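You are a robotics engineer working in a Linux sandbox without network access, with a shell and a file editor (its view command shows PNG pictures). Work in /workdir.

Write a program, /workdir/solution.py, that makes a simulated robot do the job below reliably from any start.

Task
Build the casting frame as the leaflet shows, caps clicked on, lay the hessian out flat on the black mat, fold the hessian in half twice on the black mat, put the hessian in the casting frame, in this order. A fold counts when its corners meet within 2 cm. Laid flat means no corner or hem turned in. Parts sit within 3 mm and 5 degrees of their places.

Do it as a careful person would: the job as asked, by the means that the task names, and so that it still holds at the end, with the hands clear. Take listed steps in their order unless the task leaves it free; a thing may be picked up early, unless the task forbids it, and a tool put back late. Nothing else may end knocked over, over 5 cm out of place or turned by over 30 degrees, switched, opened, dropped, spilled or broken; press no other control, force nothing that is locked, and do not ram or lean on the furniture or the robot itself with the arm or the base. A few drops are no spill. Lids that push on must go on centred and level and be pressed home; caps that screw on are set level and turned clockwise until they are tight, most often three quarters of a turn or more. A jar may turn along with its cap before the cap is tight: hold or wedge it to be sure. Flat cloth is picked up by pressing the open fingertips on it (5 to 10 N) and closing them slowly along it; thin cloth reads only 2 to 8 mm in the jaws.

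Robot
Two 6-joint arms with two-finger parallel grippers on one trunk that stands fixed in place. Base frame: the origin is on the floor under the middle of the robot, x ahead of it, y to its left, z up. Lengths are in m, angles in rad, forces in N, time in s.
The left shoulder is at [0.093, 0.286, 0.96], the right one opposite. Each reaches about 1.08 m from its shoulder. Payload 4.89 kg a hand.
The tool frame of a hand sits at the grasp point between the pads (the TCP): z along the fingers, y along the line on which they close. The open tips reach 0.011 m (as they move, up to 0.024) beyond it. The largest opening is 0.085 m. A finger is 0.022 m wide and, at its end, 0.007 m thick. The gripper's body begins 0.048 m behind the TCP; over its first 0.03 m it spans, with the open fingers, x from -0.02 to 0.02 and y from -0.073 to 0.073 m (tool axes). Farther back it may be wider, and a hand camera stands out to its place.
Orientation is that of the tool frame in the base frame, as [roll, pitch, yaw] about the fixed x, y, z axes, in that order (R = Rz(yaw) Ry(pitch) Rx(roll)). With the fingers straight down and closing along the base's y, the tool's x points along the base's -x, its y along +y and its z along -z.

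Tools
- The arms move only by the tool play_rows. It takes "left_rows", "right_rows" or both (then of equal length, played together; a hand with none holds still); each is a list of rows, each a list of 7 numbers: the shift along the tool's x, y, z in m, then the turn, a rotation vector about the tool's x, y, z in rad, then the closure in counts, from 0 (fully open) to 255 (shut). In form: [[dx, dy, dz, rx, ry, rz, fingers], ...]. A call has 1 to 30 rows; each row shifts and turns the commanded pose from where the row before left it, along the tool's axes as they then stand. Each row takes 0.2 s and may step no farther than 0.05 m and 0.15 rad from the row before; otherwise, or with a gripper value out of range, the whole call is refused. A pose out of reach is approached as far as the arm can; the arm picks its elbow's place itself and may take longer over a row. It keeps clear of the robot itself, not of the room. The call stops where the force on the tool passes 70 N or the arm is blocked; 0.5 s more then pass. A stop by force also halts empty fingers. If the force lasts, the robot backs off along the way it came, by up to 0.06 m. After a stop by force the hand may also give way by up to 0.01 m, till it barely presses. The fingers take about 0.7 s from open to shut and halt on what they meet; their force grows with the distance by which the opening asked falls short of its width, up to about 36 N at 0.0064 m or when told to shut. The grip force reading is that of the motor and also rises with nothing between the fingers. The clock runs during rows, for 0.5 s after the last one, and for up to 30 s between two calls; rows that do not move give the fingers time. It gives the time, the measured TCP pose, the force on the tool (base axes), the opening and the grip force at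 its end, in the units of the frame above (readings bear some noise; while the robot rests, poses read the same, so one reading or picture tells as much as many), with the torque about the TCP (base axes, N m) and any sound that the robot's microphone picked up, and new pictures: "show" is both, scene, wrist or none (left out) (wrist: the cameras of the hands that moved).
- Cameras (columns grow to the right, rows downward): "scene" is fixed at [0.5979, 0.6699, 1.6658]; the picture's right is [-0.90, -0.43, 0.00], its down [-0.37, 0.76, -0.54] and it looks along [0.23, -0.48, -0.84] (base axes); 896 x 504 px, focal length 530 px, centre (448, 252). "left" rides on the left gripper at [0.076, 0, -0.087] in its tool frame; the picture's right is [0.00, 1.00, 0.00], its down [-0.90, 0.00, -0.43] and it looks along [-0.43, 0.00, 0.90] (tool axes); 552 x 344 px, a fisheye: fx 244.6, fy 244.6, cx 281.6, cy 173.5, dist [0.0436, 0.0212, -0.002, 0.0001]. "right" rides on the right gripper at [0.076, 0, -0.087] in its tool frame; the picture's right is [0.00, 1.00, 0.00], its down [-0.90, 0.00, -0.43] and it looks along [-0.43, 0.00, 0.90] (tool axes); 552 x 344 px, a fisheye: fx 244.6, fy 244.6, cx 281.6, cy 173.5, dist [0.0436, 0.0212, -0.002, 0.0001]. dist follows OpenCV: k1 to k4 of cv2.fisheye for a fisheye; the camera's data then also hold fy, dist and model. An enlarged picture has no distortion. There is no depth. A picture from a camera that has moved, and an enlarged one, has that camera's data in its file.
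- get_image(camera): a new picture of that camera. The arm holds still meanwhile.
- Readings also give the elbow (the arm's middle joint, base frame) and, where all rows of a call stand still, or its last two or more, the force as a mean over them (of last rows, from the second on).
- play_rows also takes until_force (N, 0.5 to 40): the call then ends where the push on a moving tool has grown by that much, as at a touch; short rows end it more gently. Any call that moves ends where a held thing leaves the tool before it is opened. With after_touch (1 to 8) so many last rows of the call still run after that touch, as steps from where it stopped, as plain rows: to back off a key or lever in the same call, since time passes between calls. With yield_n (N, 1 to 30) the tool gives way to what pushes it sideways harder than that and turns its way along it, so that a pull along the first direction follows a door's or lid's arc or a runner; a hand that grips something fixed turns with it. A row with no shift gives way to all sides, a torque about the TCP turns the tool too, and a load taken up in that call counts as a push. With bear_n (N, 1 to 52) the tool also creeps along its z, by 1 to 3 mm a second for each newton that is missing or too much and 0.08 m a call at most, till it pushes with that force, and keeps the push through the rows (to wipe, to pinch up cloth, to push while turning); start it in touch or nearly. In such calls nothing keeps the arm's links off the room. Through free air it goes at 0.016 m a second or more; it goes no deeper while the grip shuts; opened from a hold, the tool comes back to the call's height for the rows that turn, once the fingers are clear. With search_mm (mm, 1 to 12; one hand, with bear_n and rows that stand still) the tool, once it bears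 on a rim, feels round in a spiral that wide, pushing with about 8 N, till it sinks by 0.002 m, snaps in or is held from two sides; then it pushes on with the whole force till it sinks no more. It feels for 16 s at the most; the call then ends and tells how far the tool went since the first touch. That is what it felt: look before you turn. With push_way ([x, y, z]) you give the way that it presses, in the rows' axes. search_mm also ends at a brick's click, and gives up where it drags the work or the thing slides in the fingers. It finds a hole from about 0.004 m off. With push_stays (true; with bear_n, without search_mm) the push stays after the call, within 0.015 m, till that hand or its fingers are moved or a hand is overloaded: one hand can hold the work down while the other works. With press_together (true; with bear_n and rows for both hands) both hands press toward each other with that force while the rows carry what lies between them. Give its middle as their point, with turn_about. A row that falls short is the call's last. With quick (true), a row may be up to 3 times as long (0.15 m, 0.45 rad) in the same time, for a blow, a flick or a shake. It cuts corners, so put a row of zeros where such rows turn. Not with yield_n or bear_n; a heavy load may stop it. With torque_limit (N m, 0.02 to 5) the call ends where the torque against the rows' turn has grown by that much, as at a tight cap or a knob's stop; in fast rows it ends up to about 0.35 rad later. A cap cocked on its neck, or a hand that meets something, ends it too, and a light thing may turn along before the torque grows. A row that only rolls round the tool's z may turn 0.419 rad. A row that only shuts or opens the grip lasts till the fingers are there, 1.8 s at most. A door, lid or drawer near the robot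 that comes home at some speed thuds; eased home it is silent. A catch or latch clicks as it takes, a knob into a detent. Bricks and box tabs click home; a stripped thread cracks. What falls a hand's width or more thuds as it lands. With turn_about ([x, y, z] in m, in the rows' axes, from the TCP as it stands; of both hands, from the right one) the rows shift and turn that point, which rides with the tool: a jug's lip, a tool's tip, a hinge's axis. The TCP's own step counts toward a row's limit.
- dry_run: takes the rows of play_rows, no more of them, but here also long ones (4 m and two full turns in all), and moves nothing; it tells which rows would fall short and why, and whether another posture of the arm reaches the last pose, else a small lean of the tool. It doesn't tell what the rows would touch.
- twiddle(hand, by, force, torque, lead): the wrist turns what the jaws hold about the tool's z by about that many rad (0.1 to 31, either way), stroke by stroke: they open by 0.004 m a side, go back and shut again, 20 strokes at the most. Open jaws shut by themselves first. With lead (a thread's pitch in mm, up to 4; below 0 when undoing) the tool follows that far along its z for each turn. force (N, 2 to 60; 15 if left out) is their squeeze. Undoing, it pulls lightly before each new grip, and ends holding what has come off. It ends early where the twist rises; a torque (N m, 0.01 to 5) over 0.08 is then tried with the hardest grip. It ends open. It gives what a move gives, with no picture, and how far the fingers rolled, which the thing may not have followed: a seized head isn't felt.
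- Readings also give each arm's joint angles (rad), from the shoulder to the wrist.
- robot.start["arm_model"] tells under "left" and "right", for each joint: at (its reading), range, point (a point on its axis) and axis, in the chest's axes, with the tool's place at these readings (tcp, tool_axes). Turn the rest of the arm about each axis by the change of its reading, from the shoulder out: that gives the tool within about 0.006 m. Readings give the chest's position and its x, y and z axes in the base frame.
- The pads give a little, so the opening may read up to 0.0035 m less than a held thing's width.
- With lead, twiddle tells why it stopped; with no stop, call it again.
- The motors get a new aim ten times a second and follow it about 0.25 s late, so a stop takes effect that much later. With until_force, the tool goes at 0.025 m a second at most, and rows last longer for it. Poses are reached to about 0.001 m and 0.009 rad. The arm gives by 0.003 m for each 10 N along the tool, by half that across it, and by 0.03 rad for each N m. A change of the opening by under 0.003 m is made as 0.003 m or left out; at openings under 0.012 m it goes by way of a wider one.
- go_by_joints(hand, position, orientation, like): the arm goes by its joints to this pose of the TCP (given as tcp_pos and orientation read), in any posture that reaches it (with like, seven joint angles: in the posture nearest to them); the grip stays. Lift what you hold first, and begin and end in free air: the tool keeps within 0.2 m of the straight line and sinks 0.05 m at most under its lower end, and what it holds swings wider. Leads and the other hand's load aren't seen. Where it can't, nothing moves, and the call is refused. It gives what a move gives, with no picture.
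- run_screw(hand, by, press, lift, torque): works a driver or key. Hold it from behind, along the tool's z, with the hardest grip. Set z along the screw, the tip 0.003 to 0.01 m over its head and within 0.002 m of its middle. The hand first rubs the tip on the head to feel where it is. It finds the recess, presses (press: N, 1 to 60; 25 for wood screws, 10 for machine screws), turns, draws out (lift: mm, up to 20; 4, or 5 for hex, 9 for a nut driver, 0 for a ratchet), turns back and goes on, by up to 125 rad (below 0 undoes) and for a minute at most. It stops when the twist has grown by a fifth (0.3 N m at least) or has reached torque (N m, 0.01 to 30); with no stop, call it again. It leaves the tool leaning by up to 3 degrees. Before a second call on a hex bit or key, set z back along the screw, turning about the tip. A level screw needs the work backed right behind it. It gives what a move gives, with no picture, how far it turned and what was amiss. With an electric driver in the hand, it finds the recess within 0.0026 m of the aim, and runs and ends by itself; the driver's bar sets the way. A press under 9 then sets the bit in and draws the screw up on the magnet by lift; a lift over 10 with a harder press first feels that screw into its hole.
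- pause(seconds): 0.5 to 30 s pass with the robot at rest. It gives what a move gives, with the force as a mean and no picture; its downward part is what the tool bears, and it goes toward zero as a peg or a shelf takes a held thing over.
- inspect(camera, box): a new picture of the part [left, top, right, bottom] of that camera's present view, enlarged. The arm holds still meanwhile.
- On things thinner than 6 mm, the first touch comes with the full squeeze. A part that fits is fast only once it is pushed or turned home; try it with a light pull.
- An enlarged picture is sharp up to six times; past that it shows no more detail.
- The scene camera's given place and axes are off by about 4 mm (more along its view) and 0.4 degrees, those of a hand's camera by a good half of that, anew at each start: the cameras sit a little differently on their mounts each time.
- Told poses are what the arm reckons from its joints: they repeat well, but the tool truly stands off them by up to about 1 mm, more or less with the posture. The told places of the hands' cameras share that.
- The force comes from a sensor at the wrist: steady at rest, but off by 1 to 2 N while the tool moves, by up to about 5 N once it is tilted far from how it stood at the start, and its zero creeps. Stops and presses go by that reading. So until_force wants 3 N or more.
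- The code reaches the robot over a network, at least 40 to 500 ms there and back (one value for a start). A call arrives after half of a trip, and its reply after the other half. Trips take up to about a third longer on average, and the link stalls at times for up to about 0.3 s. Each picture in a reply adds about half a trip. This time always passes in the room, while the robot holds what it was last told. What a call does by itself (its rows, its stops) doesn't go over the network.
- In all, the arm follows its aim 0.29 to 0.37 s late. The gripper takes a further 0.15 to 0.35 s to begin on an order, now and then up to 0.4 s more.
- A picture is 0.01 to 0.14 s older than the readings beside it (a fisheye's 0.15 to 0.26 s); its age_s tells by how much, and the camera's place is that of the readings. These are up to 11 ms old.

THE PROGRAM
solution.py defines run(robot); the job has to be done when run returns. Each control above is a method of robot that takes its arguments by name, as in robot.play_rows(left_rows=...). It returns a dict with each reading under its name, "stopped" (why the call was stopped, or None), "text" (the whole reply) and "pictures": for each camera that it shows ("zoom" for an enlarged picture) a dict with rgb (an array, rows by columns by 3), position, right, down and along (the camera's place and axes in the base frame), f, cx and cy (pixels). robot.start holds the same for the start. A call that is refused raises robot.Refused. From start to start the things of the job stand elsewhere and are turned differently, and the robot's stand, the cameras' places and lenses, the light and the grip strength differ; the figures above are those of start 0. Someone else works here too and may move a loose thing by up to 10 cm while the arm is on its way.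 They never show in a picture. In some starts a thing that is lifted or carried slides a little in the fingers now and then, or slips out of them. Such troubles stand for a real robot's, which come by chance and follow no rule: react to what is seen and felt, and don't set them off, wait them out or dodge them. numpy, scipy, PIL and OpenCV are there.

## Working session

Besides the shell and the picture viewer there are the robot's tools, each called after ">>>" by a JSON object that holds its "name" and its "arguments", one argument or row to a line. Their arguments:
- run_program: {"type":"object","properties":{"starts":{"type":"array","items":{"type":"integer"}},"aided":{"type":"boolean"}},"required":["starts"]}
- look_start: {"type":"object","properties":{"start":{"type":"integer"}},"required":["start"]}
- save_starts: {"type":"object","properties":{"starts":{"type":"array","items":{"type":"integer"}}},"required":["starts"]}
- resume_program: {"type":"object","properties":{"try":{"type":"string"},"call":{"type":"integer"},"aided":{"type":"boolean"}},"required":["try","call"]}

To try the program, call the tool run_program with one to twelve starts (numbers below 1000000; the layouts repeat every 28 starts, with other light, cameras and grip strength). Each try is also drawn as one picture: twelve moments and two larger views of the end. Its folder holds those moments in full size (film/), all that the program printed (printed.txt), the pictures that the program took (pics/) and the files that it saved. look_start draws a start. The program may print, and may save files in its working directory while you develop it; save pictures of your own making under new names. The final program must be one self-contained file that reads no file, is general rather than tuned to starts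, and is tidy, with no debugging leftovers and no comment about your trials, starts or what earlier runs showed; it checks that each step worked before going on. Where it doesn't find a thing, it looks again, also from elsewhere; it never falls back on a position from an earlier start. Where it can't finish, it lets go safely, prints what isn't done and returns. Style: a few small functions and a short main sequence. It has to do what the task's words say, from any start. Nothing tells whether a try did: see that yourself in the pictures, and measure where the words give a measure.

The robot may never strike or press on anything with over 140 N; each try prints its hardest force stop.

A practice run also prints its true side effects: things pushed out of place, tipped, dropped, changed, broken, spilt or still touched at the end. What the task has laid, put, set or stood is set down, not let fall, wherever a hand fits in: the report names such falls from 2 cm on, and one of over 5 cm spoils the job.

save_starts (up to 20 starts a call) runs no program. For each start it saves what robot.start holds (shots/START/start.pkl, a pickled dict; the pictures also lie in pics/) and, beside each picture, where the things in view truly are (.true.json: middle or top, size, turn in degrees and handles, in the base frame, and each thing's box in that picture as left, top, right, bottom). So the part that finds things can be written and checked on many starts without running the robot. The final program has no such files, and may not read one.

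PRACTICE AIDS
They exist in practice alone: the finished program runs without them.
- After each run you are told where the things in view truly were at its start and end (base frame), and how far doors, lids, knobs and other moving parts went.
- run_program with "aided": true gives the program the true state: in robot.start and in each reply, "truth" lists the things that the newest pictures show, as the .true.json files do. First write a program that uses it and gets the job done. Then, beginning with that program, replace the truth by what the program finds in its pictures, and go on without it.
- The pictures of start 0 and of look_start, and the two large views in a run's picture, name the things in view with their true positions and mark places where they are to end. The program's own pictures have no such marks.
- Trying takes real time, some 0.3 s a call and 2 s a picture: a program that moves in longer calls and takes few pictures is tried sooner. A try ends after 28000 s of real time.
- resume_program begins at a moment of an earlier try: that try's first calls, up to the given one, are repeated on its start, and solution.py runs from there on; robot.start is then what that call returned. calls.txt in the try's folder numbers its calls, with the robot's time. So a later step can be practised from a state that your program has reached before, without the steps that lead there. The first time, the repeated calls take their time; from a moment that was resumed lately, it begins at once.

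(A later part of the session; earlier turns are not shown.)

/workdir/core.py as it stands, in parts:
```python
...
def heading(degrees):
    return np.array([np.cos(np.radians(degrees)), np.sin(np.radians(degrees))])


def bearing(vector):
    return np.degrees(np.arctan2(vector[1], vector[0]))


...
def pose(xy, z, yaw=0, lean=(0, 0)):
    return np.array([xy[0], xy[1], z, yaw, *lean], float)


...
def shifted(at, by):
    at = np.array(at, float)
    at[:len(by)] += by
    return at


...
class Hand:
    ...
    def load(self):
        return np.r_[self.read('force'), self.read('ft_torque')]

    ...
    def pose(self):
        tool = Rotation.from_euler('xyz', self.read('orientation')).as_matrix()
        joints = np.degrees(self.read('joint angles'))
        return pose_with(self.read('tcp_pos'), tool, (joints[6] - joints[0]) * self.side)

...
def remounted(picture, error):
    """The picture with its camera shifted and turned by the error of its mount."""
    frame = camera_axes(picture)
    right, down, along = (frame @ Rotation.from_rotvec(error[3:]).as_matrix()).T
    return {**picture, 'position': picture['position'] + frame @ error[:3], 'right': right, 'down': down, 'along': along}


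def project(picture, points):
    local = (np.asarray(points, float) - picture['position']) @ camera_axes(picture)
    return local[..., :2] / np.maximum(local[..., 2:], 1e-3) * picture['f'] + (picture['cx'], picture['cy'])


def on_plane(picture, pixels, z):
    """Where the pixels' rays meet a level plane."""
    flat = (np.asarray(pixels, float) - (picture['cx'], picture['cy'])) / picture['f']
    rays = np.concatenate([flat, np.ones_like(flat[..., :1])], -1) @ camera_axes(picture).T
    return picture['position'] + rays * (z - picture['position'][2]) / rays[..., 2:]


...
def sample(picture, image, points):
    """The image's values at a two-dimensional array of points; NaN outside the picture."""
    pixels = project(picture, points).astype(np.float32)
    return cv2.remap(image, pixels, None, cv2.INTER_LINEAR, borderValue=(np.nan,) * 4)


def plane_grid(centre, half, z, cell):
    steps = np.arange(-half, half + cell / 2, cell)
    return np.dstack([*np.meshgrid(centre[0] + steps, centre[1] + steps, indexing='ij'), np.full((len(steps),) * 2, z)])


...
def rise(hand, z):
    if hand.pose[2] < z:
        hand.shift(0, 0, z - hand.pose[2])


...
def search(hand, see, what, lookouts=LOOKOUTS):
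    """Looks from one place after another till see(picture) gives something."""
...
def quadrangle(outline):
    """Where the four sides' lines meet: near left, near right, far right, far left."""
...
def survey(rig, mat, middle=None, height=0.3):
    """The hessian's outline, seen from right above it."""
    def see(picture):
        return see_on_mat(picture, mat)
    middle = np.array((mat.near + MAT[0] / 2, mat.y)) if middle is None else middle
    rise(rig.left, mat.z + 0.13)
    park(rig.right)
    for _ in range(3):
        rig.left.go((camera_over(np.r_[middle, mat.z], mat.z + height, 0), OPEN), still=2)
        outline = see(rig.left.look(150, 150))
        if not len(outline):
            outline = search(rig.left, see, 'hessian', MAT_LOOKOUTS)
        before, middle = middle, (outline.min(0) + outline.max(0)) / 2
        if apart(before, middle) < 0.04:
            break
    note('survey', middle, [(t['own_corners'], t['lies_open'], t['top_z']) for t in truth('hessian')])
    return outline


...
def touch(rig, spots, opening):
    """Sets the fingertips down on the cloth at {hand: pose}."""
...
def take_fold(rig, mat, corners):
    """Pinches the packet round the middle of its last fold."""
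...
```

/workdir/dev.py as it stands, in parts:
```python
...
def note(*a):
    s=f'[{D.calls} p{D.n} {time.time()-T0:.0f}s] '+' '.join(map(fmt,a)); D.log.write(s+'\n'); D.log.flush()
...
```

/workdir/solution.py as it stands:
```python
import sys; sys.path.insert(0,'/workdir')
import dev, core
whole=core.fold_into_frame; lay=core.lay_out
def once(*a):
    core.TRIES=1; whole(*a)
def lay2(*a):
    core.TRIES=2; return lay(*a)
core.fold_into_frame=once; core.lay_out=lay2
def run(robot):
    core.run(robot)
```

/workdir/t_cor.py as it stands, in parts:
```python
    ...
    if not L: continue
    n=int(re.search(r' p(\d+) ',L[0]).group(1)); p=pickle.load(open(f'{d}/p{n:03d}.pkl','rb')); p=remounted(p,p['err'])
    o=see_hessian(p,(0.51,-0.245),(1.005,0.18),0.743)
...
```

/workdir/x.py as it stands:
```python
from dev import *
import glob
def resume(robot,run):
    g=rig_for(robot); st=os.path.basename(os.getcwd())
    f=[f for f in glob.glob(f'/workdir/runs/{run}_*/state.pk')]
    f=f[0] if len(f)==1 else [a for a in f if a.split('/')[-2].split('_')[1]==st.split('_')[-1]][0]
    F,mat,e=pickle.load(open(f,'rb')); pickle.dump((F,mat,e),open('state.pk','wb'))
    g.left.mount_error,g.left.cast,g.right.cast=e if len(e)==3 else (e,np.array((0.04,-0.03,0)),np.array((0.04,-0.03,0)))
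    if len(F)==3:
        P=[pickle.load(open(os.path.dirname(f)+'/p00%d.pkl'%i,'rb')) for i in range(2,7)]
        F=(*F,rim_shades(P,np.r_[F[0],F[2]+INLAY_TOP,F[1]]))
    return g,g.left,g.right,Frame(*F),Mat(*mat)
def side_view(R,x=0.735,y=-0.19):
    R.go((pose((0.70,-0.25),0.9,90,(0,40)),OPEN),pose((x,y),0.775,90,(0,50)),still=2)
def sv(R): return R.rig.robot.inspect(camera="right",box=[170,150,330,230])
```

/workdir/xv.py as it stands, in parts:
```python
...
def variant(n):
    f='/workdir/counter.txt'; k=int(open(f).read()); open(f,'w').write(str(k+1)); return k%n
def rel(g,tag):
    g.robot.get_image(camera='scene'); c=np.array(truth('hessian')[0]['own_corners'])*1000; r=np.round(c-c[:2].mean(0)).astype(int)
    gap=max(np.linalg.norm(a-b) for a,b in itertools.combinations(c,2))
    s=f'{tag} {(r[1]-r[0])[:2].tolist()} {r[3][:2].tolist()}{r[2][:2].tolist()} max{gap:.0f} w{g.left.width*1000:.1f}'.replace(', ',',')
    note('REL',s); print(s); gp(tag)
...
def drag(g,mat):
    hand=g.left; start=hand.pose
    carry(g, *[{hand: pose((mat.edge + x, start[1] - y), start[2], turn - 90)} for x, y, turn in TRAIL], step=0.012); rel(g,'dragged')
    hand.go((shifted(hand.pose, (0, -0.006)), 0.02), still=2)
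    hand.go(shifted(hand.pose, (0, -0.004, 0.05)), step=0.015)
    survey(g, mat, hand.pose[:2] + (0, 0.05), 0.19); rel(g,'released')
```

```bash
cd /workdir; for r in 102 103 104 105 106 107 108 109 110 111 112 116 117 118 119 120 121 122; do d=$(ls -d runs/${r}_* | head -1); echo "== $d: $(head -c 700 $d/printed.txt | tr '\n' '|')"; done; cat runs/109_*/solution.py
```

```text
== runs/102_start116: Grip(inside=0.021, outside=0.014, tilt=35, force=5, draw=0) 0|fold2 [2,-4] [0,8][-8,10] max19 w85.0|pinched [0,-4] [6,8][-2,8] max17 w3.5|
== runs/103_start116: Grip(inside=0.021, outside=0.014, tilt=10, force=5, draw=0.006) 0.03|fold2 [2,-4] [0,8][-8,10] max19 w85.0|pinched [0,-4] [4,8][-2,8] max15 w4.7|
== runs/104_start116: Grip(inside=0.032, outside=0.014, tilt=10, force=5, draw=0) 0|fold2 [2,-4] [0,8][-8,10] max19 w85.0|pinched [-2,0] [3,6][-16,12] max22 w3.1|
== runs/105_start116: Grip(inside=0.013, outside=0.014, tilt=25, force=5, draw=0) 0|fold2 [2,-4] [0,8][-8,10] max19 w85.0|pinched [0,-4] [2,8][-6,10] max18 w0.0|
== runs/106_start116: Grip(inside=0.021, outside=0.014, tilt=0, force=10, draw=0) 0|fold2 [2,-4] [0,8][-8,10] max19 w85.0|pinched [0,-4] [0,8][-6,10] max18 w7.0|
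== runs/108_start116:   before [2,-4] [0,8][-8,10] max19 w85.0|0.035 (0.021,0.014,10,5,0.006) [0,-4] [2,8][-22,26] max36 w4.3|  before [0,-4] [2,8][-22,24] max36 w85.0|0.035 (0.026,0.014,0,8,0) [0,-4] [4,8][-18,22] max32 w0.0|  before [0,-4] [4,8][-18,22] max31 w84.6|0.035 (0.021,0.014,0,8,0.006) [0,-4] [4,8][-18,22] max31 w1.2|  before [0,-4] [4,8][-18,22] max31 w84.6|0.035 (0.026,0.014,10,8,0.006) [-6,-2] [6,9][-17,27] max34 w2.7|  before [-8,0] [6,8][-17,26] max34 w84.6|0.035 (0.021,0.014,20,8,0.006) [-10,0] [7,7][-20,31] max40 w3.9|  before [-8,0] [8,8][-24,34] max45 w85.0|0.035 (0.026,0.014,20,8,0) [-10,0] [8,8][-26,36] max49 w3.5|  before [-10,0] [8,6][-28,36] max50 w84.6|0.035 (0.018,0.014,10,8,0.006) [-12
== runs/109_start116:   before [2,-4] [0,8][-8,10] max19 w85.0|pinched [0,-4] [2,8][-6,8] max18 w4.7|after [0,-4] [2,8][-6,8] max17 w84.6|
== runs/110_start116:   before [2,-4] [0,8][-8,10] max19 w85.0|(0.021,0.014,10,5,0.006) 0.0027 [0,-4] [2,8][-12,10] max21 w0.0|  before [2,-4] [2,8][-11,10] max21 w85.0|(0.021,0.014,10,5,0.006) 0.0035 [0,-2] [4,7][-10,10] max19 w0.0|  before [0,-2] [2,7][-10,10] max19 w85.0|(0.026,0.014,10,8,0.006) 0.0109 [-2,-4] [6,8][-5,10] max18 w0.0|  before [-2,-4] [5,8][-6,10] max18 w84.6|(0.032,0.014,10,5,0) 0.0109 [-4,-4] [6,8][-4,10] max18 w0.0|
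== runs/111_start116: fold2 [2,-4] [0,8][-8,10] max19 w85.0|pinched [0,-4] [2,6][-14,10] max21 w0.0|dragged [0,0] [0,-1][-21,-34] max42 w0.0|gripped [0,0] [0,0][-20,-33] max42 w4.3|hang [-14,-8] [35,10][40,-24] max54 w3.9|down [0,0] [8,4][28,-34] max52 w4.3|frame [2,0] [8,3][-6,-31] max37 w84.6|
== runs/116_start116: fold2 [2,-4] [5,6][2,4] max14 w85.0|pinched [0,-4] [6,5][-12,11] max21 w2.0|dragged [4,0] [-1,6][-10,-12] max21 w2.0|released [4,0] [-2,6][-10,-12] max21 w84.6|
== runs/120_start116: Grip(inside=0.021, outside=0.014, tilt=10, force=10, draw=0.006)|fold2 [2,-4] [5,6][2,4] max14 w85.0|pinched [-4,-4] [9,4][8,4] max17 w2.0|dragged [2,-4] [-3,2][-7,-8] max16 w2.0|released [2,-4] [-3,2][-8,-10] max18 w84.2|
== runs/121_start116: Grip(inside=0.021, outside=0.016, tilt=25, force=6, draw=0.004)|fold2 [2,-4] [5,6][2,4] max14 w85.0|pinched [0,-4] [8,5][4,5] max14 w2.0|dragged [4,0] [-4,4][-6,-6] max17 w2.0|released [4,0] [-4,4][-8,-4] max16 w85.0|
== runs/122_start116: Grip(inside=0.019, outside=0.02, tilt=40, force=5, draw=0.0)|fold2 [2,-4] [5,6][2,4] max14 w85.0|pinched [0,-4] [6,6][2,6] max15 w2.0|dragged [4,0] [-4,2][-14,-12] max24 w2.0|released [4,2] [-6,3][-14,-11] max23 w85.0|
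import sys; sys.path.insert(0,'/workdir')
from xv import *
def hemview(L,c,tilt=55):
    p=np.r_[c[0]+(0.03,0),0.75]
    L.go((pose(p[:2]+(0,0.1),0.88,-90),OPEN))
    at=pose(p[:2]+(0,0.085),0.79,-90,(0,-tilt)); L.go(at,still=2)
    return L.rig.robot.inspect(camera='left',box=[181,130,381,260])
def run(robot):
    g,L,R,F,mat=resume(robot,'100')
    c=quadrangle(survey(g,mat,np.array((0.775,-0.035)),0.19)); rel(g,'  before')
    L.go(pose(c.mean(0)+(-0.03,0.03),0.82,0,(0,0)),still=2); L.look(110,150)
    hemview(L,c); L.shift(0,0,0.1)
    fold, inward = c[0]+0.035*unit(c[1]-c[0]), bearing(c[0] - c[1]) - 90
    L.go(pose(fold, mat.z + 0.14, inward - 90))
    pinch_edge(L, mat, fold, inward, inward - 90, FOLD_GRIP); rel(g,'pinched')
    L.go((shifted(L.pose, (-0.006,0)), 0.02), still=2)
    L.go(shifted(L.pose, (-0.004, 0, 0.05)), step=0.015)
    L.go((pose(c.mean(0)+(-0.03,0.03),0.82,0,(0,0)),OPEN),still=2); L.look(110,150)
    hemview(L,c); rel(g,'after')
```

```bash
cd /workdir; echo 0 > counter.txt; cat > solution.py <<'EOF'
import sys; sys.path.insert(0,'/workdir')
from xv import *
def run(robot):
    g,L,R,F,mat=resume(robot,'115')
    inside,force,opening=[(0.004,6,0.05),(0.010,6,0.05),(-0.002,6,0.05),(0.004,12,0.05)][variant(4)]
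    print(inside,force,opening)
    c=quadrangle(survey(g,mat,np.array((0.775,-0.035)),0.19)); rel(g,'fold2')
    fold, inward = c[:2].mean(0), bearing(c[0] - c[1]) - 90
    at=pose(fold+inside*heading(inward),mat.z+0.02,inward)
    touch(g,{L:at},opening)
    L.go(None,still=5,bear_n=force); note('on',L); rel(g,'pressed')
    s=L.pose
    for x,y,turn in TRAIL:
        ok=L.go(pose((mat.edge+x,s[1]-y),L.pose[2],turn),step=0.008,turn=4,bear_n=force,still=1); note('drag',L,ok); rel(g,'  drag')
    rise(L,mat.z+0.07)
    survey(g, mat, L.pose[:2] + (0, 0.05), 0.19); rel(g,'released')
EOF
```

```text
(no output)
```

>>> {"name": "resume_program", "arguments": {
  "try": "115_start116",
  "call": 106,
  "aided": true
}}

```text
start 116: the program ran to its end; ended at 262 s after 27 calls; force stops 0; side effects: none; picture: runs/127_start116/film.png
truly, at the start (base frame, m): long fence middle [0.937, 0.266, 0.759], turned -89.0 degrees; short fence middle [0.994, 0.053, 0.758], turned -89.0 degrees; long fence middle [1.011, 0.34, 0.758], turned -80.0 degrees; short fence middle [1.046, 0.035, 0.758], turned -92.0 degrees; pin cap middle [0.717, 0.454, 0.749], turned 26.0 degrees; pin cap middle [0.734, 0.499, 0.749], turned -10.0 degrees; pin cap middle [0.688, 0.491, 0.749], turned -3.0 degrees; pin cap middle [0.872, 0.452, 0.749], turned 25.0 degrees; hessian middle [0.782, -0.016, 0.759], its own corners [[0.764, 0.093, 0.743], [0.796, -0.004, 0.743], [0.867, -0.114, 0.743], [0.679, -0.031, 0.743]], 35% lying open; black mat top [0.785, -0.015, 0.742], turned -90.0 degrees; casting frame top [0.77, 0.305, 0.761], turned -90.0 degrees; red peg middle [0.79, -0.26, 0.748], turned -95.0 degrees
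truly, at the end (base frame, m): long fence middle [0.937, 0.266, 0.759], turned -89.0 degrees; short fence middle [0.994, 0.053, 0.758], turned -89.0 degrees; long fence middle [1.011, 0.34, 0.758], turned -80.0 degrees; short fence middle [1.046, 0.035, 0.758], turned -92.0 degrees; pin cap middle [0.717, 0.454, 0.749], turned 26.0 degrees; pin cap middle [0.734, 0.499, 0.749], turned -10.0 degrees; pin cap middle [0.688, 0.491, 0.749], turned -3.0 degrees; pin cap middle [0.872, 0.452, 0.749], turned 25.0 degrees; hessian middle [0.705, -0.029, 0.747], its own corners [[0.746, 0.047, 0.744], [0.75, 0.043, 0.743], [0.733, 0.047, 0.755], [0.748, 0.048, 0.752]], 27% lying open; black mat top [0.785, -0.015, 0.742], turned -90.0 degrees; casting frame top [0.77, 0.305, 0.761], turned -90.0 degrees; red peg middle [0.79, -0.26, 0.748], turned -95.0 degrees; yellow peg middle [0.85, -0.26, 0.748], turned -86.0 degrees; blue tin middle [1.03, -0.17, 0.757], turned -90.0 degrees; grey t-shirt middle [0.894, -0.53, 0.742], its own corners (two of the hem, then the upper outer ends) [[0.634, -0.712, 0.742], [0.634, -0.348, 0.743], [1.021, -0.255, 0.743], [1.021, -0.805, 0.743]], the middle of its top edge [1.118, -0.53, 0.742], 100% lying open
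0.004 6 0.05
fold2 [2,-4] [5,6][2,4] max14 w85.0
pressed [2,-4] [2,4][-13,6] max21 w50.3
  drag [4,-4] [0,4][-14,4] max21 w50.3
  drag [4,-4] [0,3][-15,2] max21 w50.3
  drag [4,-4] [0,3][-15,2] max21 w51.1
  drag [4,-4] [0,3][-15,2] max21 w51.1
  drag [4,-4] [0,3][-15,2] max21 w51.1
  drag [4,-4] [0,3][-15,2] max21 w50.3
released [4,-4] [0,3][-15,2] max21 w84.6
```

```bash
cd /workdir; grep -E "on L|drag L|GAPS|\*" runs/127_*/log.txt | cut -c1-220
```

```text
[4 p2 8s] GAPS fold2 01:5 02:11 03:8 12:13 13:10 23:6 c [[842, 25, 744], [844, 20, 743], [845, 27, 755], [848, 28, 749]] 0.2600 0.7630
[7 p2 20s] on L[ 0.7168 -0.0356  0.7661][ 1.3  0.1 -0.1] F[-1.4, 1.0, 6.5] T[-0.02, 0.05, -0.02] w=0.0503
[8 p3 21s] GAPS pressed 01:5 02:16 03:9 12:20 13:12 23:15 c [[842, 25, 744], [844, 20, 743], [830, 29, 755], [845, 27, 753]] 0.2600 0.7700
[9 p3 30s] drag L[ 0.6354 -0.0355  0.7645][ 0.1 -0.1  0.3] F[4.2, -0.2, 5.2] T[0.16, 0.01, -0.12] w=0.0503 True
[10 p4 31s] GAPS   drag 01:6 02:16 03:8 12:21 13:11 23:14 c [[774, 42, 744], [778, 37, 743], [762, 44, 755], [776, 43, 752]] 0.2700 0.7660
[11 p4 36s] drag L[ 0.6145 -0.0652  0.7628][15.5  0.  -0.1] F[3.4, 1.3, 5.0] T[-0.1, 0.02, 0.05] w=0.0503 True
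[12 p5 37s] GAPS   drag 01:5 02:17 03:8 12:21 13:10 23:15 c [[746, 47, 744], [750, 43, 743], [733, 47, 755], [748, 48, 752]] 0.2700 0.7660
[13 p5 38s] drag L[ 0.6094 -0.1056  0.7613][35.7  0.  -0. ] F[2.3, 2.8, 6.2] T[-0.03, -0.07, 0.02] w=0.0511 True
[14 p6 39s] GAPS   drag 01:5 02:17 03:8 12:21 13:10 23:15 c [[746, 47, 744], [750, 43, 743], [733, 47, 755], [748, 48, 752]] 0.2700 0.7660
[15 p6 40s] drag L[ 0.6124 -0.1451  0.7613][55.1 -0.1  0.4] F[2.3, 4.0, 6.5] T[0.02, 0.05, 0.01] w=0.0511 True
[16 p7 41s] GAPS   drag 01:5 02:17 03:8 12:21 13:10 23:15 c [[746, 47, 744], [750, 43, 743], [733, 47, 755], [748, 48, 752]] 0.2700 0.7660
[17 p7 42s] drag L[ 0.6182 -0.1865  0.7614][72.2 -0.2 -0.2] F[0.9, 3.2, 3.7] T[0.04, -0.02, 0.06] w=0.0511 True
[18 p8 43s] GAPS   drag 01:5 02:17 03:8 12:21 13:10 23:15 c [[746, 47, 744], [750, 43, 743], [733, 47, 755], [748, 48, 752]] 0.2700 0.7660
[19 p8 44s] drag L[ 0.6291 -0.2304  0.7612][84.9 -0.   0. ] F[0.3, 3.9, 7.3] T[0.04, -0.03, 0.0] w=0.0503 True
[20 p9 45s] GAPS   drag 01:5 02:17 03:8 12:21 13:10 23:15 c [[746, 47, 744], [750, 43, 743], [733, 47, 755], [748, 48, 752]] 0.2700 0.7660
[27 p12 52s] GAPS released 01:5 02:17 03:8 12:21 13:10 23:15 c [[746, 47, 744], [750, 43, 743], [733, 47, 755], [748, 48, 752]] 0.2700 0.7660
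```

```bash
cd /workdir; echo 0 > counter.txt; cat > solution.py <<'EOF'
import sys; sys.path.insert(0,'/workdir')
from xv import *
def run(robot):
    g,L,R,F,mat=resume(robot,'115')
    c=quadrangle(survey(g,mat,np.array((0.775,-0.035)),0.19)); rel(g,'fold2')
    fold, inward = c[:2].mean(0), bearing(c[0] - c[1]) - 90
    at=pose(fold-0.02*heading(inward),mat.z+0.016,inward)
    touch(g,{L:at},0.075)
    z=L.pose[2]; note('on',L)
    Rr=0.06; c0=fold+0.069*heading(inward); pivot=c0+Rr*heading(inward+90)
    def path(phi): 
        cc=pivot-Rr*heading(inward+phi+90); return pose(cc-0.078*heading(inward+phi),L.pose[2],inward+phi)
    L.go(path(0),step=0.005,bear_n=3,still=1); rel(g,'met')
    for k in range(3):
        L.go(*[path(30*k+p) for p in (10,20,30)],step=0.008,turn=4,bear_n=3,still=1); note('push',L); rel(g,'  push')
    L.go(shifted(L.pose,(0,-0.01,0.01))); rise(L,mat.z+0.07)
    c=quadrangle(survey(g,mat,pivot+(0.06,0),0.19)); rel(g,'turned'); print(c)
    far, inward = c[2:].mean(0), bearing(c[3]-c[2])+90
    touch(g,{L:pose(far-0.02*heading(inward),mat.z+0.016,inward-180)},0.075)
    s=L.pose; total=s[0]-0.011-0.127-(mat.edge-0.023)
    for k in (0.2,0.5,0.75,1):
        L.go(pose((s[0]-k*total,s[1]),L.pose[2],0),step=0.008,turn=2,bear_n=3,still=1); note('push',L); rel(g,'  push')
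    L.go(shifted(L.pose,(0.01,0,0.01))); rise(L,mat.z+0.07)
    survey(g, mat, L.pose[:2] + (-0.08, 0), 0.19); rel(g,'released')
EOF
```

```text
(no output)
```

>>> {"name": "resume_program", "arguments": {
  "try": "115_start116",
  "call": 106,
  "aided": true
}}

```text
start 116: the program ran to its end; ended at 281 s after 39 calls; force stops 0; side effects: none; picture: runs/128_start116/film.png
truly, at the start (base frame, m): long fence middle [0.937, 0.266, 0.759], turned -89.0 degrees; short fence middle [0.994, 0.053, 0.758], turned -89.0 degrees; long fence middle [1.011, 0.34, 0.758], turned -80.0 degrees; short fence middle [1.046, 0.035, 0.758], turned -92.0 degrees; pin cap middle [0.717, 0.454, 0.749], turned 26.0 degrees; pin cap middle [0.734, 0.499, 0.749], turned -10.0 degrees; pin cap middle [0.688, 0.491, 0.749], turned -3.0 degrees; pin cap middle [0.872, 0.452, 0.749], turned 25.0 degrees; hessian middle [0.782, -0.016, 0.759], its own corners [[0.764, 0.093, 0.743], [0.796, -0.004, 0.743], [0.867, -0.114, 0.743], [0.679, -0.031, 0.743]], 35% lying open; black mat top [0.785, -0.015, 0.742], turned -90.0 degrees; casting frame top [0.77, 0.305, 0.761], turned -90.0 degrees; red peg middle [0.79, -0.26, 0.748], turned -95.0 degrees
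truly, at the end (base frame, m): long fence middle [0.937, 0.266, 0.759], turned -89.0 degrees; short fence middle [0.994, 0.053, 0.758], turned -89.0 degrees; long fence middle [1.011, 0.34, 0.758], turned -80.0 degrees; short fence middle [1.046, 0.035, 0.758], turned -92.0 degrees; pin cap middle [0.717, 0.454, 0.749], turned 26.0 degrees; pin cap middle [0.734, 0.499, 0.749], turned -10.0 degrees; pin cap middle [0.688, 0.491, 0.749], turned -3.0 degrees; pin cap middle [0.872, 0.452, 0.749], turned 25.0 degrees; hessian middle [0.686, -0.03, 0.77], its own corners [[0.655, 0.027, 0.744], [0.671, 0.01, 0.745], [0.663, 0.025, 0.743], [0.669, 0.024, 0.743]], 12% lying open; black mat top [0.785, -0.015, 0.742], turned -90.0 degrees; casting frame top [0.77, 0.305, 0.761], turned -90.0 degrees; red peg middle [0.79, -0.26, 0.748], turned -95.0 degrees; yellow peg middle [0.85, -0.26, 0.748], turned -86.0 degrees; blue tin middle [1.03, -0.17, 0.757], turned -90.0 degrees; grey t-shirt middle [0.894, -0.53, 0.742], its own corners (two of the hem, then the upper outer ends) [[0.634, -0.712, 0.742], [0.634, -0.348, 0.743], [1.021, -0.255, 0.743], [1.021, -0.805, 0.743]], the middle of its top edge [1.118, -0.53, 0.742], 100% lying open
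fold2 [2,-4] [5,6][2,4] max14 w85.0
met [2,-4] [6,6][2,4] max14 w75.3
  push [4,-8] [3,8][0,8] max18 w75.7
  push [4,-8] [2,10][-1,12] max20 w75.3
  push [12,-12] [-10,18][-12,18] max33 w75.3
turned [12,-12] [-10,18][-12,18] max32 w84.6
[[ 0.8139  0.0005]
 [ 0.9876 -0.067 ]
 [ 0.8351 -0.0586]
 [ 0.9024 -0.0177]]
  push [12,-12] [-43,6][-49,5] max57 w74.9
  push [4,-16] [-22,4][-30,4] max35 w75.3
  push [12,-16] [4,6][-3,6] max21 w75.3
  push [16,-18] [6,6][0,7] max23 w74.9
released [16,-16] [6,6][0,6] max23 w84.6
```

```bash
cd /workdir; grep -E "on L|push L|GAPS|\*" runs/128_*/log.txt | cut -c1-220
```

```text
[4 p2 4s] GAPS fold2 01:5 02:11 03:8 12:13 13:10 23:6 c [[842, 25, 744], [844, 20, 743], [845, 27, 755], [848, 28, 749]] 0.2600 0.7630
[6 p2 7s] on L[ 0.6935 -0.036   0.7571][ 1.8  0.  -0. ] F[0.1, 0.2, 1.9] T[0.0, 0.05, 0.0] w=0.0753
[8 p3 10s] GAPS met 01:5 02:11 03:9 12:13 13:11 23:7 c [[842, 25, 744], [844, 20, 743], [845, 27, 755], [849, 28, 749]] 0.2600 0.7630
[9 p3 17s] push L[ 0.7461 -0.0651  0.7569][32.2 -0.2 -0.2] F[-2.9, 0.5, 4.1] T[-0.01, -0.02, -0.03] w=0.0757
[10 p4 18s] GAPS   push 01:8 02:14 03:9 12:17 13:13 23:6 c [[840, 35, 743], [844, 28, 743], [842, 40, 756], [845, 40, 750]] 0.2300 0.7780
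[11 p4 26s] push L[ 0.7973 -0.0697  0.7568][61.9 -0.1  0.2] F[-1.3, -1.0, 3.0] T[0.0, -0.03, -0.07] w=0.0753
[12 p5 27s] GAPS   push 01:8 02:14 03:9 12:20 13:14 23:8 c [[840, 35, 744], [844, 28, 743], [841, 43, 756], [844, 42, 748]] 0.1700 0.7990
[13 p5 36s] push L[ 0.8421 -0.0494  0.757 ][92.1  0.1 -0.1] F[1.4, -1.6, 2.9] T[-0.02, 0.05, -0.01] w=0.0753
[14 p6 36s] GAPS   push 01:18 02:16 03:12 12:32 13:29 23:7 c [[825, 51, 743], [838, 38, 743], [819, 62, 754], [821, 62, 747]] 0.1600 0.7990
[20 p8 46s] GAPS turned 01:18 02:16 03:12 12:32 13:29 23:6 c [[825, 51, 743], [838, 38, 743], [819, 62, 753], [822, 62, 747]] 0.1800 0.8000
[24 p8 69s] push L[ 0.8449 -0.055   0.7588][-0.3  0.   0.5] F[1.1, -0.8, 2.5] T[0.14, 0.08, -0.04] w=0.0749
[25 p9 70s] GAPS   push 01:18 02:43 03:37 12:56 13:51 23:6 c [[787, 44, 743], [799, 32, 751], [744, 43, 743], [750, 44, 743]] 0.1600 0.8030
[26 p9 77s] push L[ 0.7915 -0.0552  0.7589][ 0.  -0.3 -0. ] F[1.7, 0.2, 2.5] T[0.11, 0.09, -0.06] w=0.0753
[27 p10 78s] GAPS   push 01:17 02:28 03:21 12:35 13:27 23:8 c [[727, 37, 749], [732, 21, 743], [699, 33, 745], [707, 33, 743]] 0.1400 0.8040
[28 p10 84s] push L[ 0.7482 -0.0543  0.7591][-0.2  0.1 -0.3] F[2.6, -0.9, 3.7] T[0.17, 0.09, -0.09] w=0.0753
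[29 p11 84s] GAPS   push 01:21 02:6 03:11 12:17 13:14 23:7 c [[685, 32, 748], [697, 15, 745], [688, 30, 743], [695, 29, 743]] 0.1300 0.8040
[30 p11 91s] push L[ 0.7041 -0.0548  0.7593][ 0.   0.1 -0. ] F[1.5, 0.4, 1.5] T[0.03, 0.04, -0.05] w=0.0749
[31 p12 92s] GAPS   push 01:23 02:8 03:14 12:17 13:15 23:6 c [[657, 27, 745], [672, 9, 744], [665, 25, 743], [671, 24, 743]] 0.1200 0.8120
[39 p15 104s] GAPS released 01:23 02:8 03:14 12:17 13:14 23:6 c [[655, 27, 744], [671, 10, 745], [663, 25, 743], [669, 24, 743]] 0.1200 0.8140
```

```bash
cd /workdir; echo 0 > counter.txt; cat > solution.py <<'EOF'
import sys; sys.path.insert(0,'/workdir')
from xv import *
def stroke(L,mat,c,by,back=0.045):
    way=bearing(c[0]-c[1])-90
    touch(L.rig,{L:pose(c[2:].mean(0)-back*heading(way),mat.z+0.02,way)},0.055)
    L.go(shifted(L.pose,by*heading(way)),step=0.003,still=1,bear_n=4); rise(L,mat.z+0.07)
def run(robot):
    g,L,R,F,mat=resume(robot,'115')
    by=[0.008,-0.010,0.016,-0.005][variant(4)]; print(by)
    c=quadrangle(survey(g,mat,np.array((0.775,-0.035)),0.19)); rel(g,'fold2')
    stroke(L,mat,c,by,0.045 if by>0 else 0.07); rel(g,'stroked')
    take_fold(g,mat,c); rel(g,'pinched')
    drag(g,mat)
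EOF
```

```text
(no output)
```

>>> {"name": "resume_program", "arguments": {
  "try": "115_start116",
  "call": 106,
  "aided": true
}}

```text
start 116: the program ran to its end; ended at 271 s after 28 calls; force stops 0; side effects: none; picture: runs/129_start116/film.png
truly, at the start (base frame, m): long fence middle [0.937, 0.266, 0.759], turned -89.0 degrees; short fence middle [0.994, 0.053, 0.758], turned -89.0 degrees; long fence middle [1.011, 0.34, 0.758], turned -80.0 degrees; short fence middle [1.046, 0.035, 0.758], turned -92.0 degrees; pin cap middle [0.717, 0.454, 0.749], turned 26.0 degrees; pin cap middle [0.734, 0.499, 0.749], turned -10.0 degrees; pin cap middle [0.688, 0.491, 0.749], turned -3.0 degrees; pin cap middle [0.872, 0.452, 0.749], turned 25.0 degrees; hessian middle [0.782, -0.016, 0.759], its own corners [[0.764, 0.093, 0.743], [0.796, -0.004, 0.743], [0.867, -0.114, 0.743], [0.679, -0.031, 0.743]], 35% lying open; black mat top [0.785, -0.015, 0.742], turned -90.0 degrees; casting frame top [0.77, 0.305, 0.761], turned -90.0 degrees; red peg middle [0.79, -0.26, 0.748], turned -95.0 degrees
truly, at the end (base frame, m): long fence middle [0.937, 0.266, 0.759], turned -89.0 degrees; short fence middle [0.994, 0.053, 0.758], turned -89.0 degrees; long fence middle [1.011, 0.34, 0.758], turned -80.0 degrees; short fence middle [1.046, 0.035, 0.758], turned -92.0 degrees; pin cap middle [0.717, 0.454, 0.749], turned 26.0 degrees; pin cap middle [0.734, 0.499, 0.749], turned -10.0 degrees; pin cap middle [0.688, 0.491, 0.749], turned -3.0 degrees; pin cap middle [0.872, 0.452, 0.749], turned 25.0 degrees; hessian middle [0.629, -0.177, 0.746], its own corners [[0.577, -0.11, 0.738], [0.581, -0.109, 0.739], [0.563, -0.125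, 0.751], [0.577, -0.103, 0.75]], 27% lying open; black mat top [0.785, -0.015, 0.742], turned -90.0 degrees; casting frame top [0.77, 0.305, 0.761], turned -90.0 degrees; red peg middle [0.79, -0.26, 0.748], turned -95.0 degrees; yellow peg middle [0.85, -0.26, 0.748], turned -86.0 degrees; grey t-shirt middle [0.894, -0.53, 0.742], its own corners (two of the hem, then the upper outer ends) [[0.634, -0.712, 0.742], [0.634, -0.348, 0.743], [1.021, -0.255, 0.743], [1.021, -0.805, 0.743]], the middle of its top edge [1.118, -0.53, 0.742], 100% lying open; blue tin middle [1.03, -0.17, 0.757], turned -90.0 degrees
0.008
fold2 [2,-4] [5,6][2,4] max14 w85.0
stroked [2,-4] [10,6][8,4] max17 w55.4
pinched [0,-4] [12,6][10,4] max16 w3.1
dragged [4,0] [-2,6][-16,-16] max28 w2.0
released [4,0] [-2,6][-16,-16] max27 w84.6
```

>>> {"name": "resume_program", "arguments": {
  "try": "115_start116",
  "call": 106,
  "aided": true
}}

```text
start 116: the program ran to its end; ended at 270 s after 28 calls; force stops 0; side effects: none; picture: runs/130_start116/film.png
truly, at the start (base frame, m): long fence middle [0.937, 0.266, 0.759], turned -89.0 degrees; short fence middle [0.994, 0.053, 0.758], turned -89.0 degrees; long fence middle [1.011, 0.34, 0.758], turned -80.0 degrees; short fence middle [1.046, 0.035, 0.758], turned -92.0 degrees; pin cap middle [0.717, 0.454, 0.749], turned 26.0 degrees; pin cap middle [0.734, 0.499, 0.749], turned -10.0 degrees; pin cap middle [0.688, 0.491, 0.749], turned -3.0 degrees; pin cap middle [0.872, 0.452, 0.749], turned 25.0 degrees; hessian middle [0.782, -0.016, 0.759], its own corners [[0.764, 0.093, 0.743], [0.796, -0.004, 0.743], [0.867, -0.114, 0.743], [0.679, -0.031, 0.743]], 35% lying open; black mat top [0.785,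 -0.015, 0.742], turned -90.0 degrees; casting frame top [0.77, 0.305, 0.761], turned -90.0 degrees; red peg middle [0.79, -0.26, 0.748], turned -95.0 degrees
truly, at the end (base frame, m): long fence middle [0.937, 0.266, 0.759], turned -89.0 degrees; short fence middle [0.994, 0.053, 0.758], turned -89.0 degrees; long fence middle [1.011, 0.34, 0.758], turned -80.0 degrees; short fence middle [1.046, 0.035, 0.758], turned -92.0 degrees; pin cap middle [0.717, 0.454, 0.749], turned 26.0 degrees; pin cap middle [0.734, 0.499, 0.749], turned -10.0 degrees; pin cap middle [0.688, 0.491, 0.749], turned -3.0 degrees; pin cap middle [0.872, 0.452, 0.749], turned 25.0 degrees; hessian middle [0.611, -0.19, 0.742], its own corners [[0.568, -0.141, 0.702], [0.569, -0.138, 0.704], [0.548, -0.146, 0.713], [0.552, -0.136, 0.708]], 24% lying open; black mat top [0.785, -0.015, 0.742], turned -90.0 degrees; casting frame top [0.77, 0.305, 0.761], turned -90.0 degrees; red peg middle [0.79, -0.26, 0.748], turned -95.0 degrees; yellow peg middle [0.85, -0.26, 0.748], turned -86.0 degrees; grey t-shirt middle [0.894, -0.53, 0.742], its own corners (two of the hem, then the upper outer ends) [[0.634, -0.712, 0.742], [0.634, -0.348, 0.743], [1.021, -0.255, 0.743], [1.021, -0.805, 0.743]], the middle of its top edge [1.118, -0.53, 0.742], 100% lying open; blue tin middle [1.03, -0.17, 0.757], turned -90.0 degrees
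-0.01
fold2 [2,-4] [5,6][2,4] max14 w85.0
stroked [2,-4] [5,4][-6,6] max16 w55.4
pinched [0,-4] [6,4][-4,6] max16 w2.7
dragged [8,4] [-10,5][-13,-5] max24 w2.3
released [0,4] [-16,4][-20,-6] max24 w85.0
```

>>> {"name": "resume_program", "arguments": {
  "try": "115_start116",
  "call": 106,
  "aided": true
}}

```text
start 116: the program ran to its end; ended at 271 s after 28 calls; force stops 0; side effects: none; picture: runs/131_start116/film.png
truly, at the start (base frame, m): long fence middle [0.937, 0.266, 0.759], turned -89.0 degrees; short fence middle [0.994, 0.053, 0.758], turned -89.0 degrees; long fence middle [1.011, 0.34, 0.758], turned -80.0 degrees; short fence middle [1.046, 0.035, 0.758], turned -92.0 degrees; pin cap middle [0.717, 0.454, 0.749], turned 26.0 degrees; pin cap middle [0.734, 0.499, 0.749], turned -10.0 degrees; pin cap middle [0.688, 0.491, 0.749], turned -3.0 degrees; pin cap middle [0.872, 0.452, 0.749], turned 25.0 degrees; hessian middle [0.782, -0.016, 0.759], its own corners [[0.764, 0.093, 0.743], [0.796, -0.004, 0.743], [0.867, -0.114, 0.743], [0.679, -0.031, 0.743]], 35% lying open; black mat top [0.785, -0.015, 0.742], turned -90.0 degrees; casting frame top [0.77, 0.305, 0.761], turned -90.0 degrees; red peg middle [0.79, -0.26, 0.748], turned -95.0 degrees
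truly, at the end (base frame, m): long fence middle [0.937, 0.266, 0.759], turned -89.0 degrees; short fence middle [0.994, 0.053, 0.758], turned -89.0 degrees; long fence middle [1.011, 0.34, 0.758], turned -80.0 degrees; short fence middle [1.046, 0.035, 0.758], turned -92.0 degrees; pin cap middle [0.717, 0.454, 0.749], turned 26.0 degrees; pin cap middle [0.734, 0.499, 0.749], turned -10.0 degrees; pin cap middle [0.688, 0.491, 0.749], turned -3.0 degrees; pin cap middle [0.872, 0.452, 0.749], turned 25.0 degrees; hessian middle [0.629, -0.175, 0.746], its own corners [[0.576, -0.109, 0.737], [0.58, -0.11, 0.736], [0.565, -0.123, 0.75], [0.576, -0.099, 0.75]], 28% lying open; black mat top [0.785, -0.015, 0.742], turned -90.0 degrees; casting frame top [0.77, 0.305, 0.761], turned -90.0 degrees; red peg middle [0.79, -0.26, 0.748], turned -95.0 degrees; yellow peg middle [0.85, -0.26, 0.748], turned -86.0 degrees; grey t-shirt middle [0.894, -0.53, 0.742], its own corners (two of the hem, then the upper outer ends) [[0.634, -0.712, 0.742], [0.634, -0.348, 0.743], [1.021, -0.255, 0.743], [1.021, -0.805, 0.743]], the middle of its top edge [1.118, -0.53, 0.742], 100% lying open; blue tin middle [1.03, -0.17, 0.757], turned -90.0 degrees
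0.016
fold2 [2,-4] [5,6][2,4] max14 w85.0
stroked [0,-4] [16,6][16,4] max21 w55.4
pinched [-2,-4] [17,6][13,6] max20 w2.3
dragged [4,0] [-2,11][-12,-13] max26 w2.3
released [4,0] [-2,10][-13,-14] max26 w85.0
```

```bash
cd /workdir; for r in 129 130 131; do grep -E "pinch L|GAPS|\*" runs/${r}_*/log.txt | cut -c1-220; done
```

```text
[4 p2 4s] GAPS fold2 01:5 02:11 03:8 12:13 13:10 23:6 c [[842, 25, 744], [844, 20, 743], [845, 27, 755], [848, 28, 749]] 0.2600 0.7630
[9 p3 16s] GAPS stroked 01:5 02:15 03:13 12:17 13:14 23:6 c [[842, 25, 744], [844, 20, 743], [851, 27, 757], [853, 28, 751]] 0.2700 0.7640
[19 p4 43s] pinch L[ 0.7374 -0.0357  0.7753][-89.8  20.2  -0.2] F[-1.3, 0.5, 5.9] T[-0.07, -0.08, -0.03] w=0.0031
[20 p5 44s] GAPS pinched 01:4 02:15 03:14 12:16 13:15 23:7 c [[846, 25, 744], [847, 21, 743], [856, 27, 755], [859, 29, 748]] 0.2400 0.7670
[22 p6 65s] GAPS dragged 01:4 02:24 03:12 12:27 13:12 23:26 c [[578, -107, 739], [582, -106, 739], [564, -123, 752], [578, -101, 750]] 0.2500 0.7760
[28 p8 73s] GAPS released 01:4 02:24 03:13 12:26 13:13 23:26 c [[577, -110, 738], [581, -109, 739], [563, -125, 751], [577, -103, 750]] 0.2700 0.7650
[4 p2 5s] GAPS fold2 01:5 02:11 03:8 12:13 13:10 23:6 c [[842, 25, 744], [844, 20, 743], [845, 27, 755], [848, 28, 749]] 0.2600 0.7630
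[9 p3 15s] GAPS stroked 01:5 02:12 03:9 12:16 13:11 23:11 c [[842, 25, 744], [844, 20, 743], [837, 28, 755], [848, 27, 751]] 0.2600 0.7640
[19 p4 39s] pinch L[ 0.729  -0.0336  0.7781][-87.9  20.5   0.4] F[2.4, 0.4, 5.6] T[-0.1, -0.19, -0.06] w=0.0027
[20 p5 40s] GAPS pinched 01:5 02:12 03:9 12:15 13:11 23:11 c [[843, 25, 744], [844, 20, 743], [840, 29, 755], [850, 27, 750]] 0.2400 0.7710
[22 p6 62s] GAPS dragged 01:9 02:16 03:10 12:24 13:16 23:12 c [[549, -141, 716], [557, -137, 713], [540, -144, 729], [543, -134, 722]] 0.2100 0.7800
[28 p8 72s] GAPS released 01:3 02:23 03:17 12:24 13:17 23:11 c [[568, -141, 702], [569, -138, 704], [548, -146, 713], [552, -136, 708]] 0.2400 0.7690
[4 p2 5s] GAPS fold2 01:5 02:11 03:8 12:13 13:10 23:6 c [[842, 25, 744], [844, 20, 743], [845, 27, 755], [848, 28, 749]] 0.2600 0.7630
[9 p3 17s] GAPS stroked 01:5 02:18 03:16 12:21 13:19 23:7 c [[845, 25, 744], [844, 20, 743], [860, 27, 755], [861, 28, 748]] 0.2700 0.7650
[19 p4 42s] pinch L[ 0.7403 -0.0354  0.7715][-91.6  20.1  -0.7] F[-0.7, 0.1, 0.8] T[-0.01, -0.04, 0.01] w=0.0023
[20 p5 43s] GAPS pinched 01:5 02:15 03:16 12:19 13:20 23:8 c [[847, 25, 744], [845, 20, 743], [859, 28, 754], [863, 28, 747]] 0.2500 0.7660
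[22 p6 65s] GAPS dragged 01:4 02:20 03:17 12:23 13:18 23:25 c [[576, -107, 738], [580, -107, 737], [566, -120, 751], [576, -96, 751]] 0.2600 0.7670
[28 p8 72s] GAPS released 01:4 02:22 03:16 12:24 13:18 23:26 c [[576, -109, 737], [580, -110, 736], [565, -123, 750], [576, -99, 750]] 0.2800 0.7660
```

```bash
cd /workdir; cat > t_top.py <<'EOF'
import sys,glob,re,pickle,cv2,numpy as np
sys.path.insert(0,'/workdir'); from core import *
ims=[]
for d in sorted(glob.glob('runs/1[12][0-9]_*')):
    try: L=[l for l in open(d+'/log.txt') if 'GAPS frame' in l]
    except: continue
    if not L: continue
    n=int(re.search(r' p(\d+) ',L[-1])[1]); p=pickle.load(open(f'{d}/p{n:03d}.pkl','rb'))
    if p['cam']!='left': continue
    p=remounted(p,p['err']); c=np.array([t for t in p['truth'] if t['name']=='hessian'][0]['own_corners'])
    g=plane_grid((0.755,0.33),0.085,0.772,0.0006)
    im=np.nan_to_num(sample(p,p['rgb'].astype(np.float32),g)); im=np.uint8(np.clip(im*170/np.percentile(im[...,0],80),0,255))[...,::-1].copy()
    for i,col in ((1,(255,0,0)),(2,(0,0,255))):
        q=on_plane(p,project(p,c[i]),0.772); ij=((q-g[0,0])/0.0006)[:2]; cv2.circle(im,(int(ij[1]),int(ij[0])),2,col,-1)
    cv2.putText(im,d[5:].replace('start',''),(4,275),0,0.5,(0,255,255),1); ims.append(im)
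print(len(ims)); ims=ims[-30:]
while len(ims)%6: ims.append(ims[0]*0)
cv2.imwrite('v/a.jpg',np.vstack([np.hstack(ims[i:i+6]) for i in range(0,len(ims),6)]),[1,90])
EOF
python3 t_top.py
```

```text
25
```

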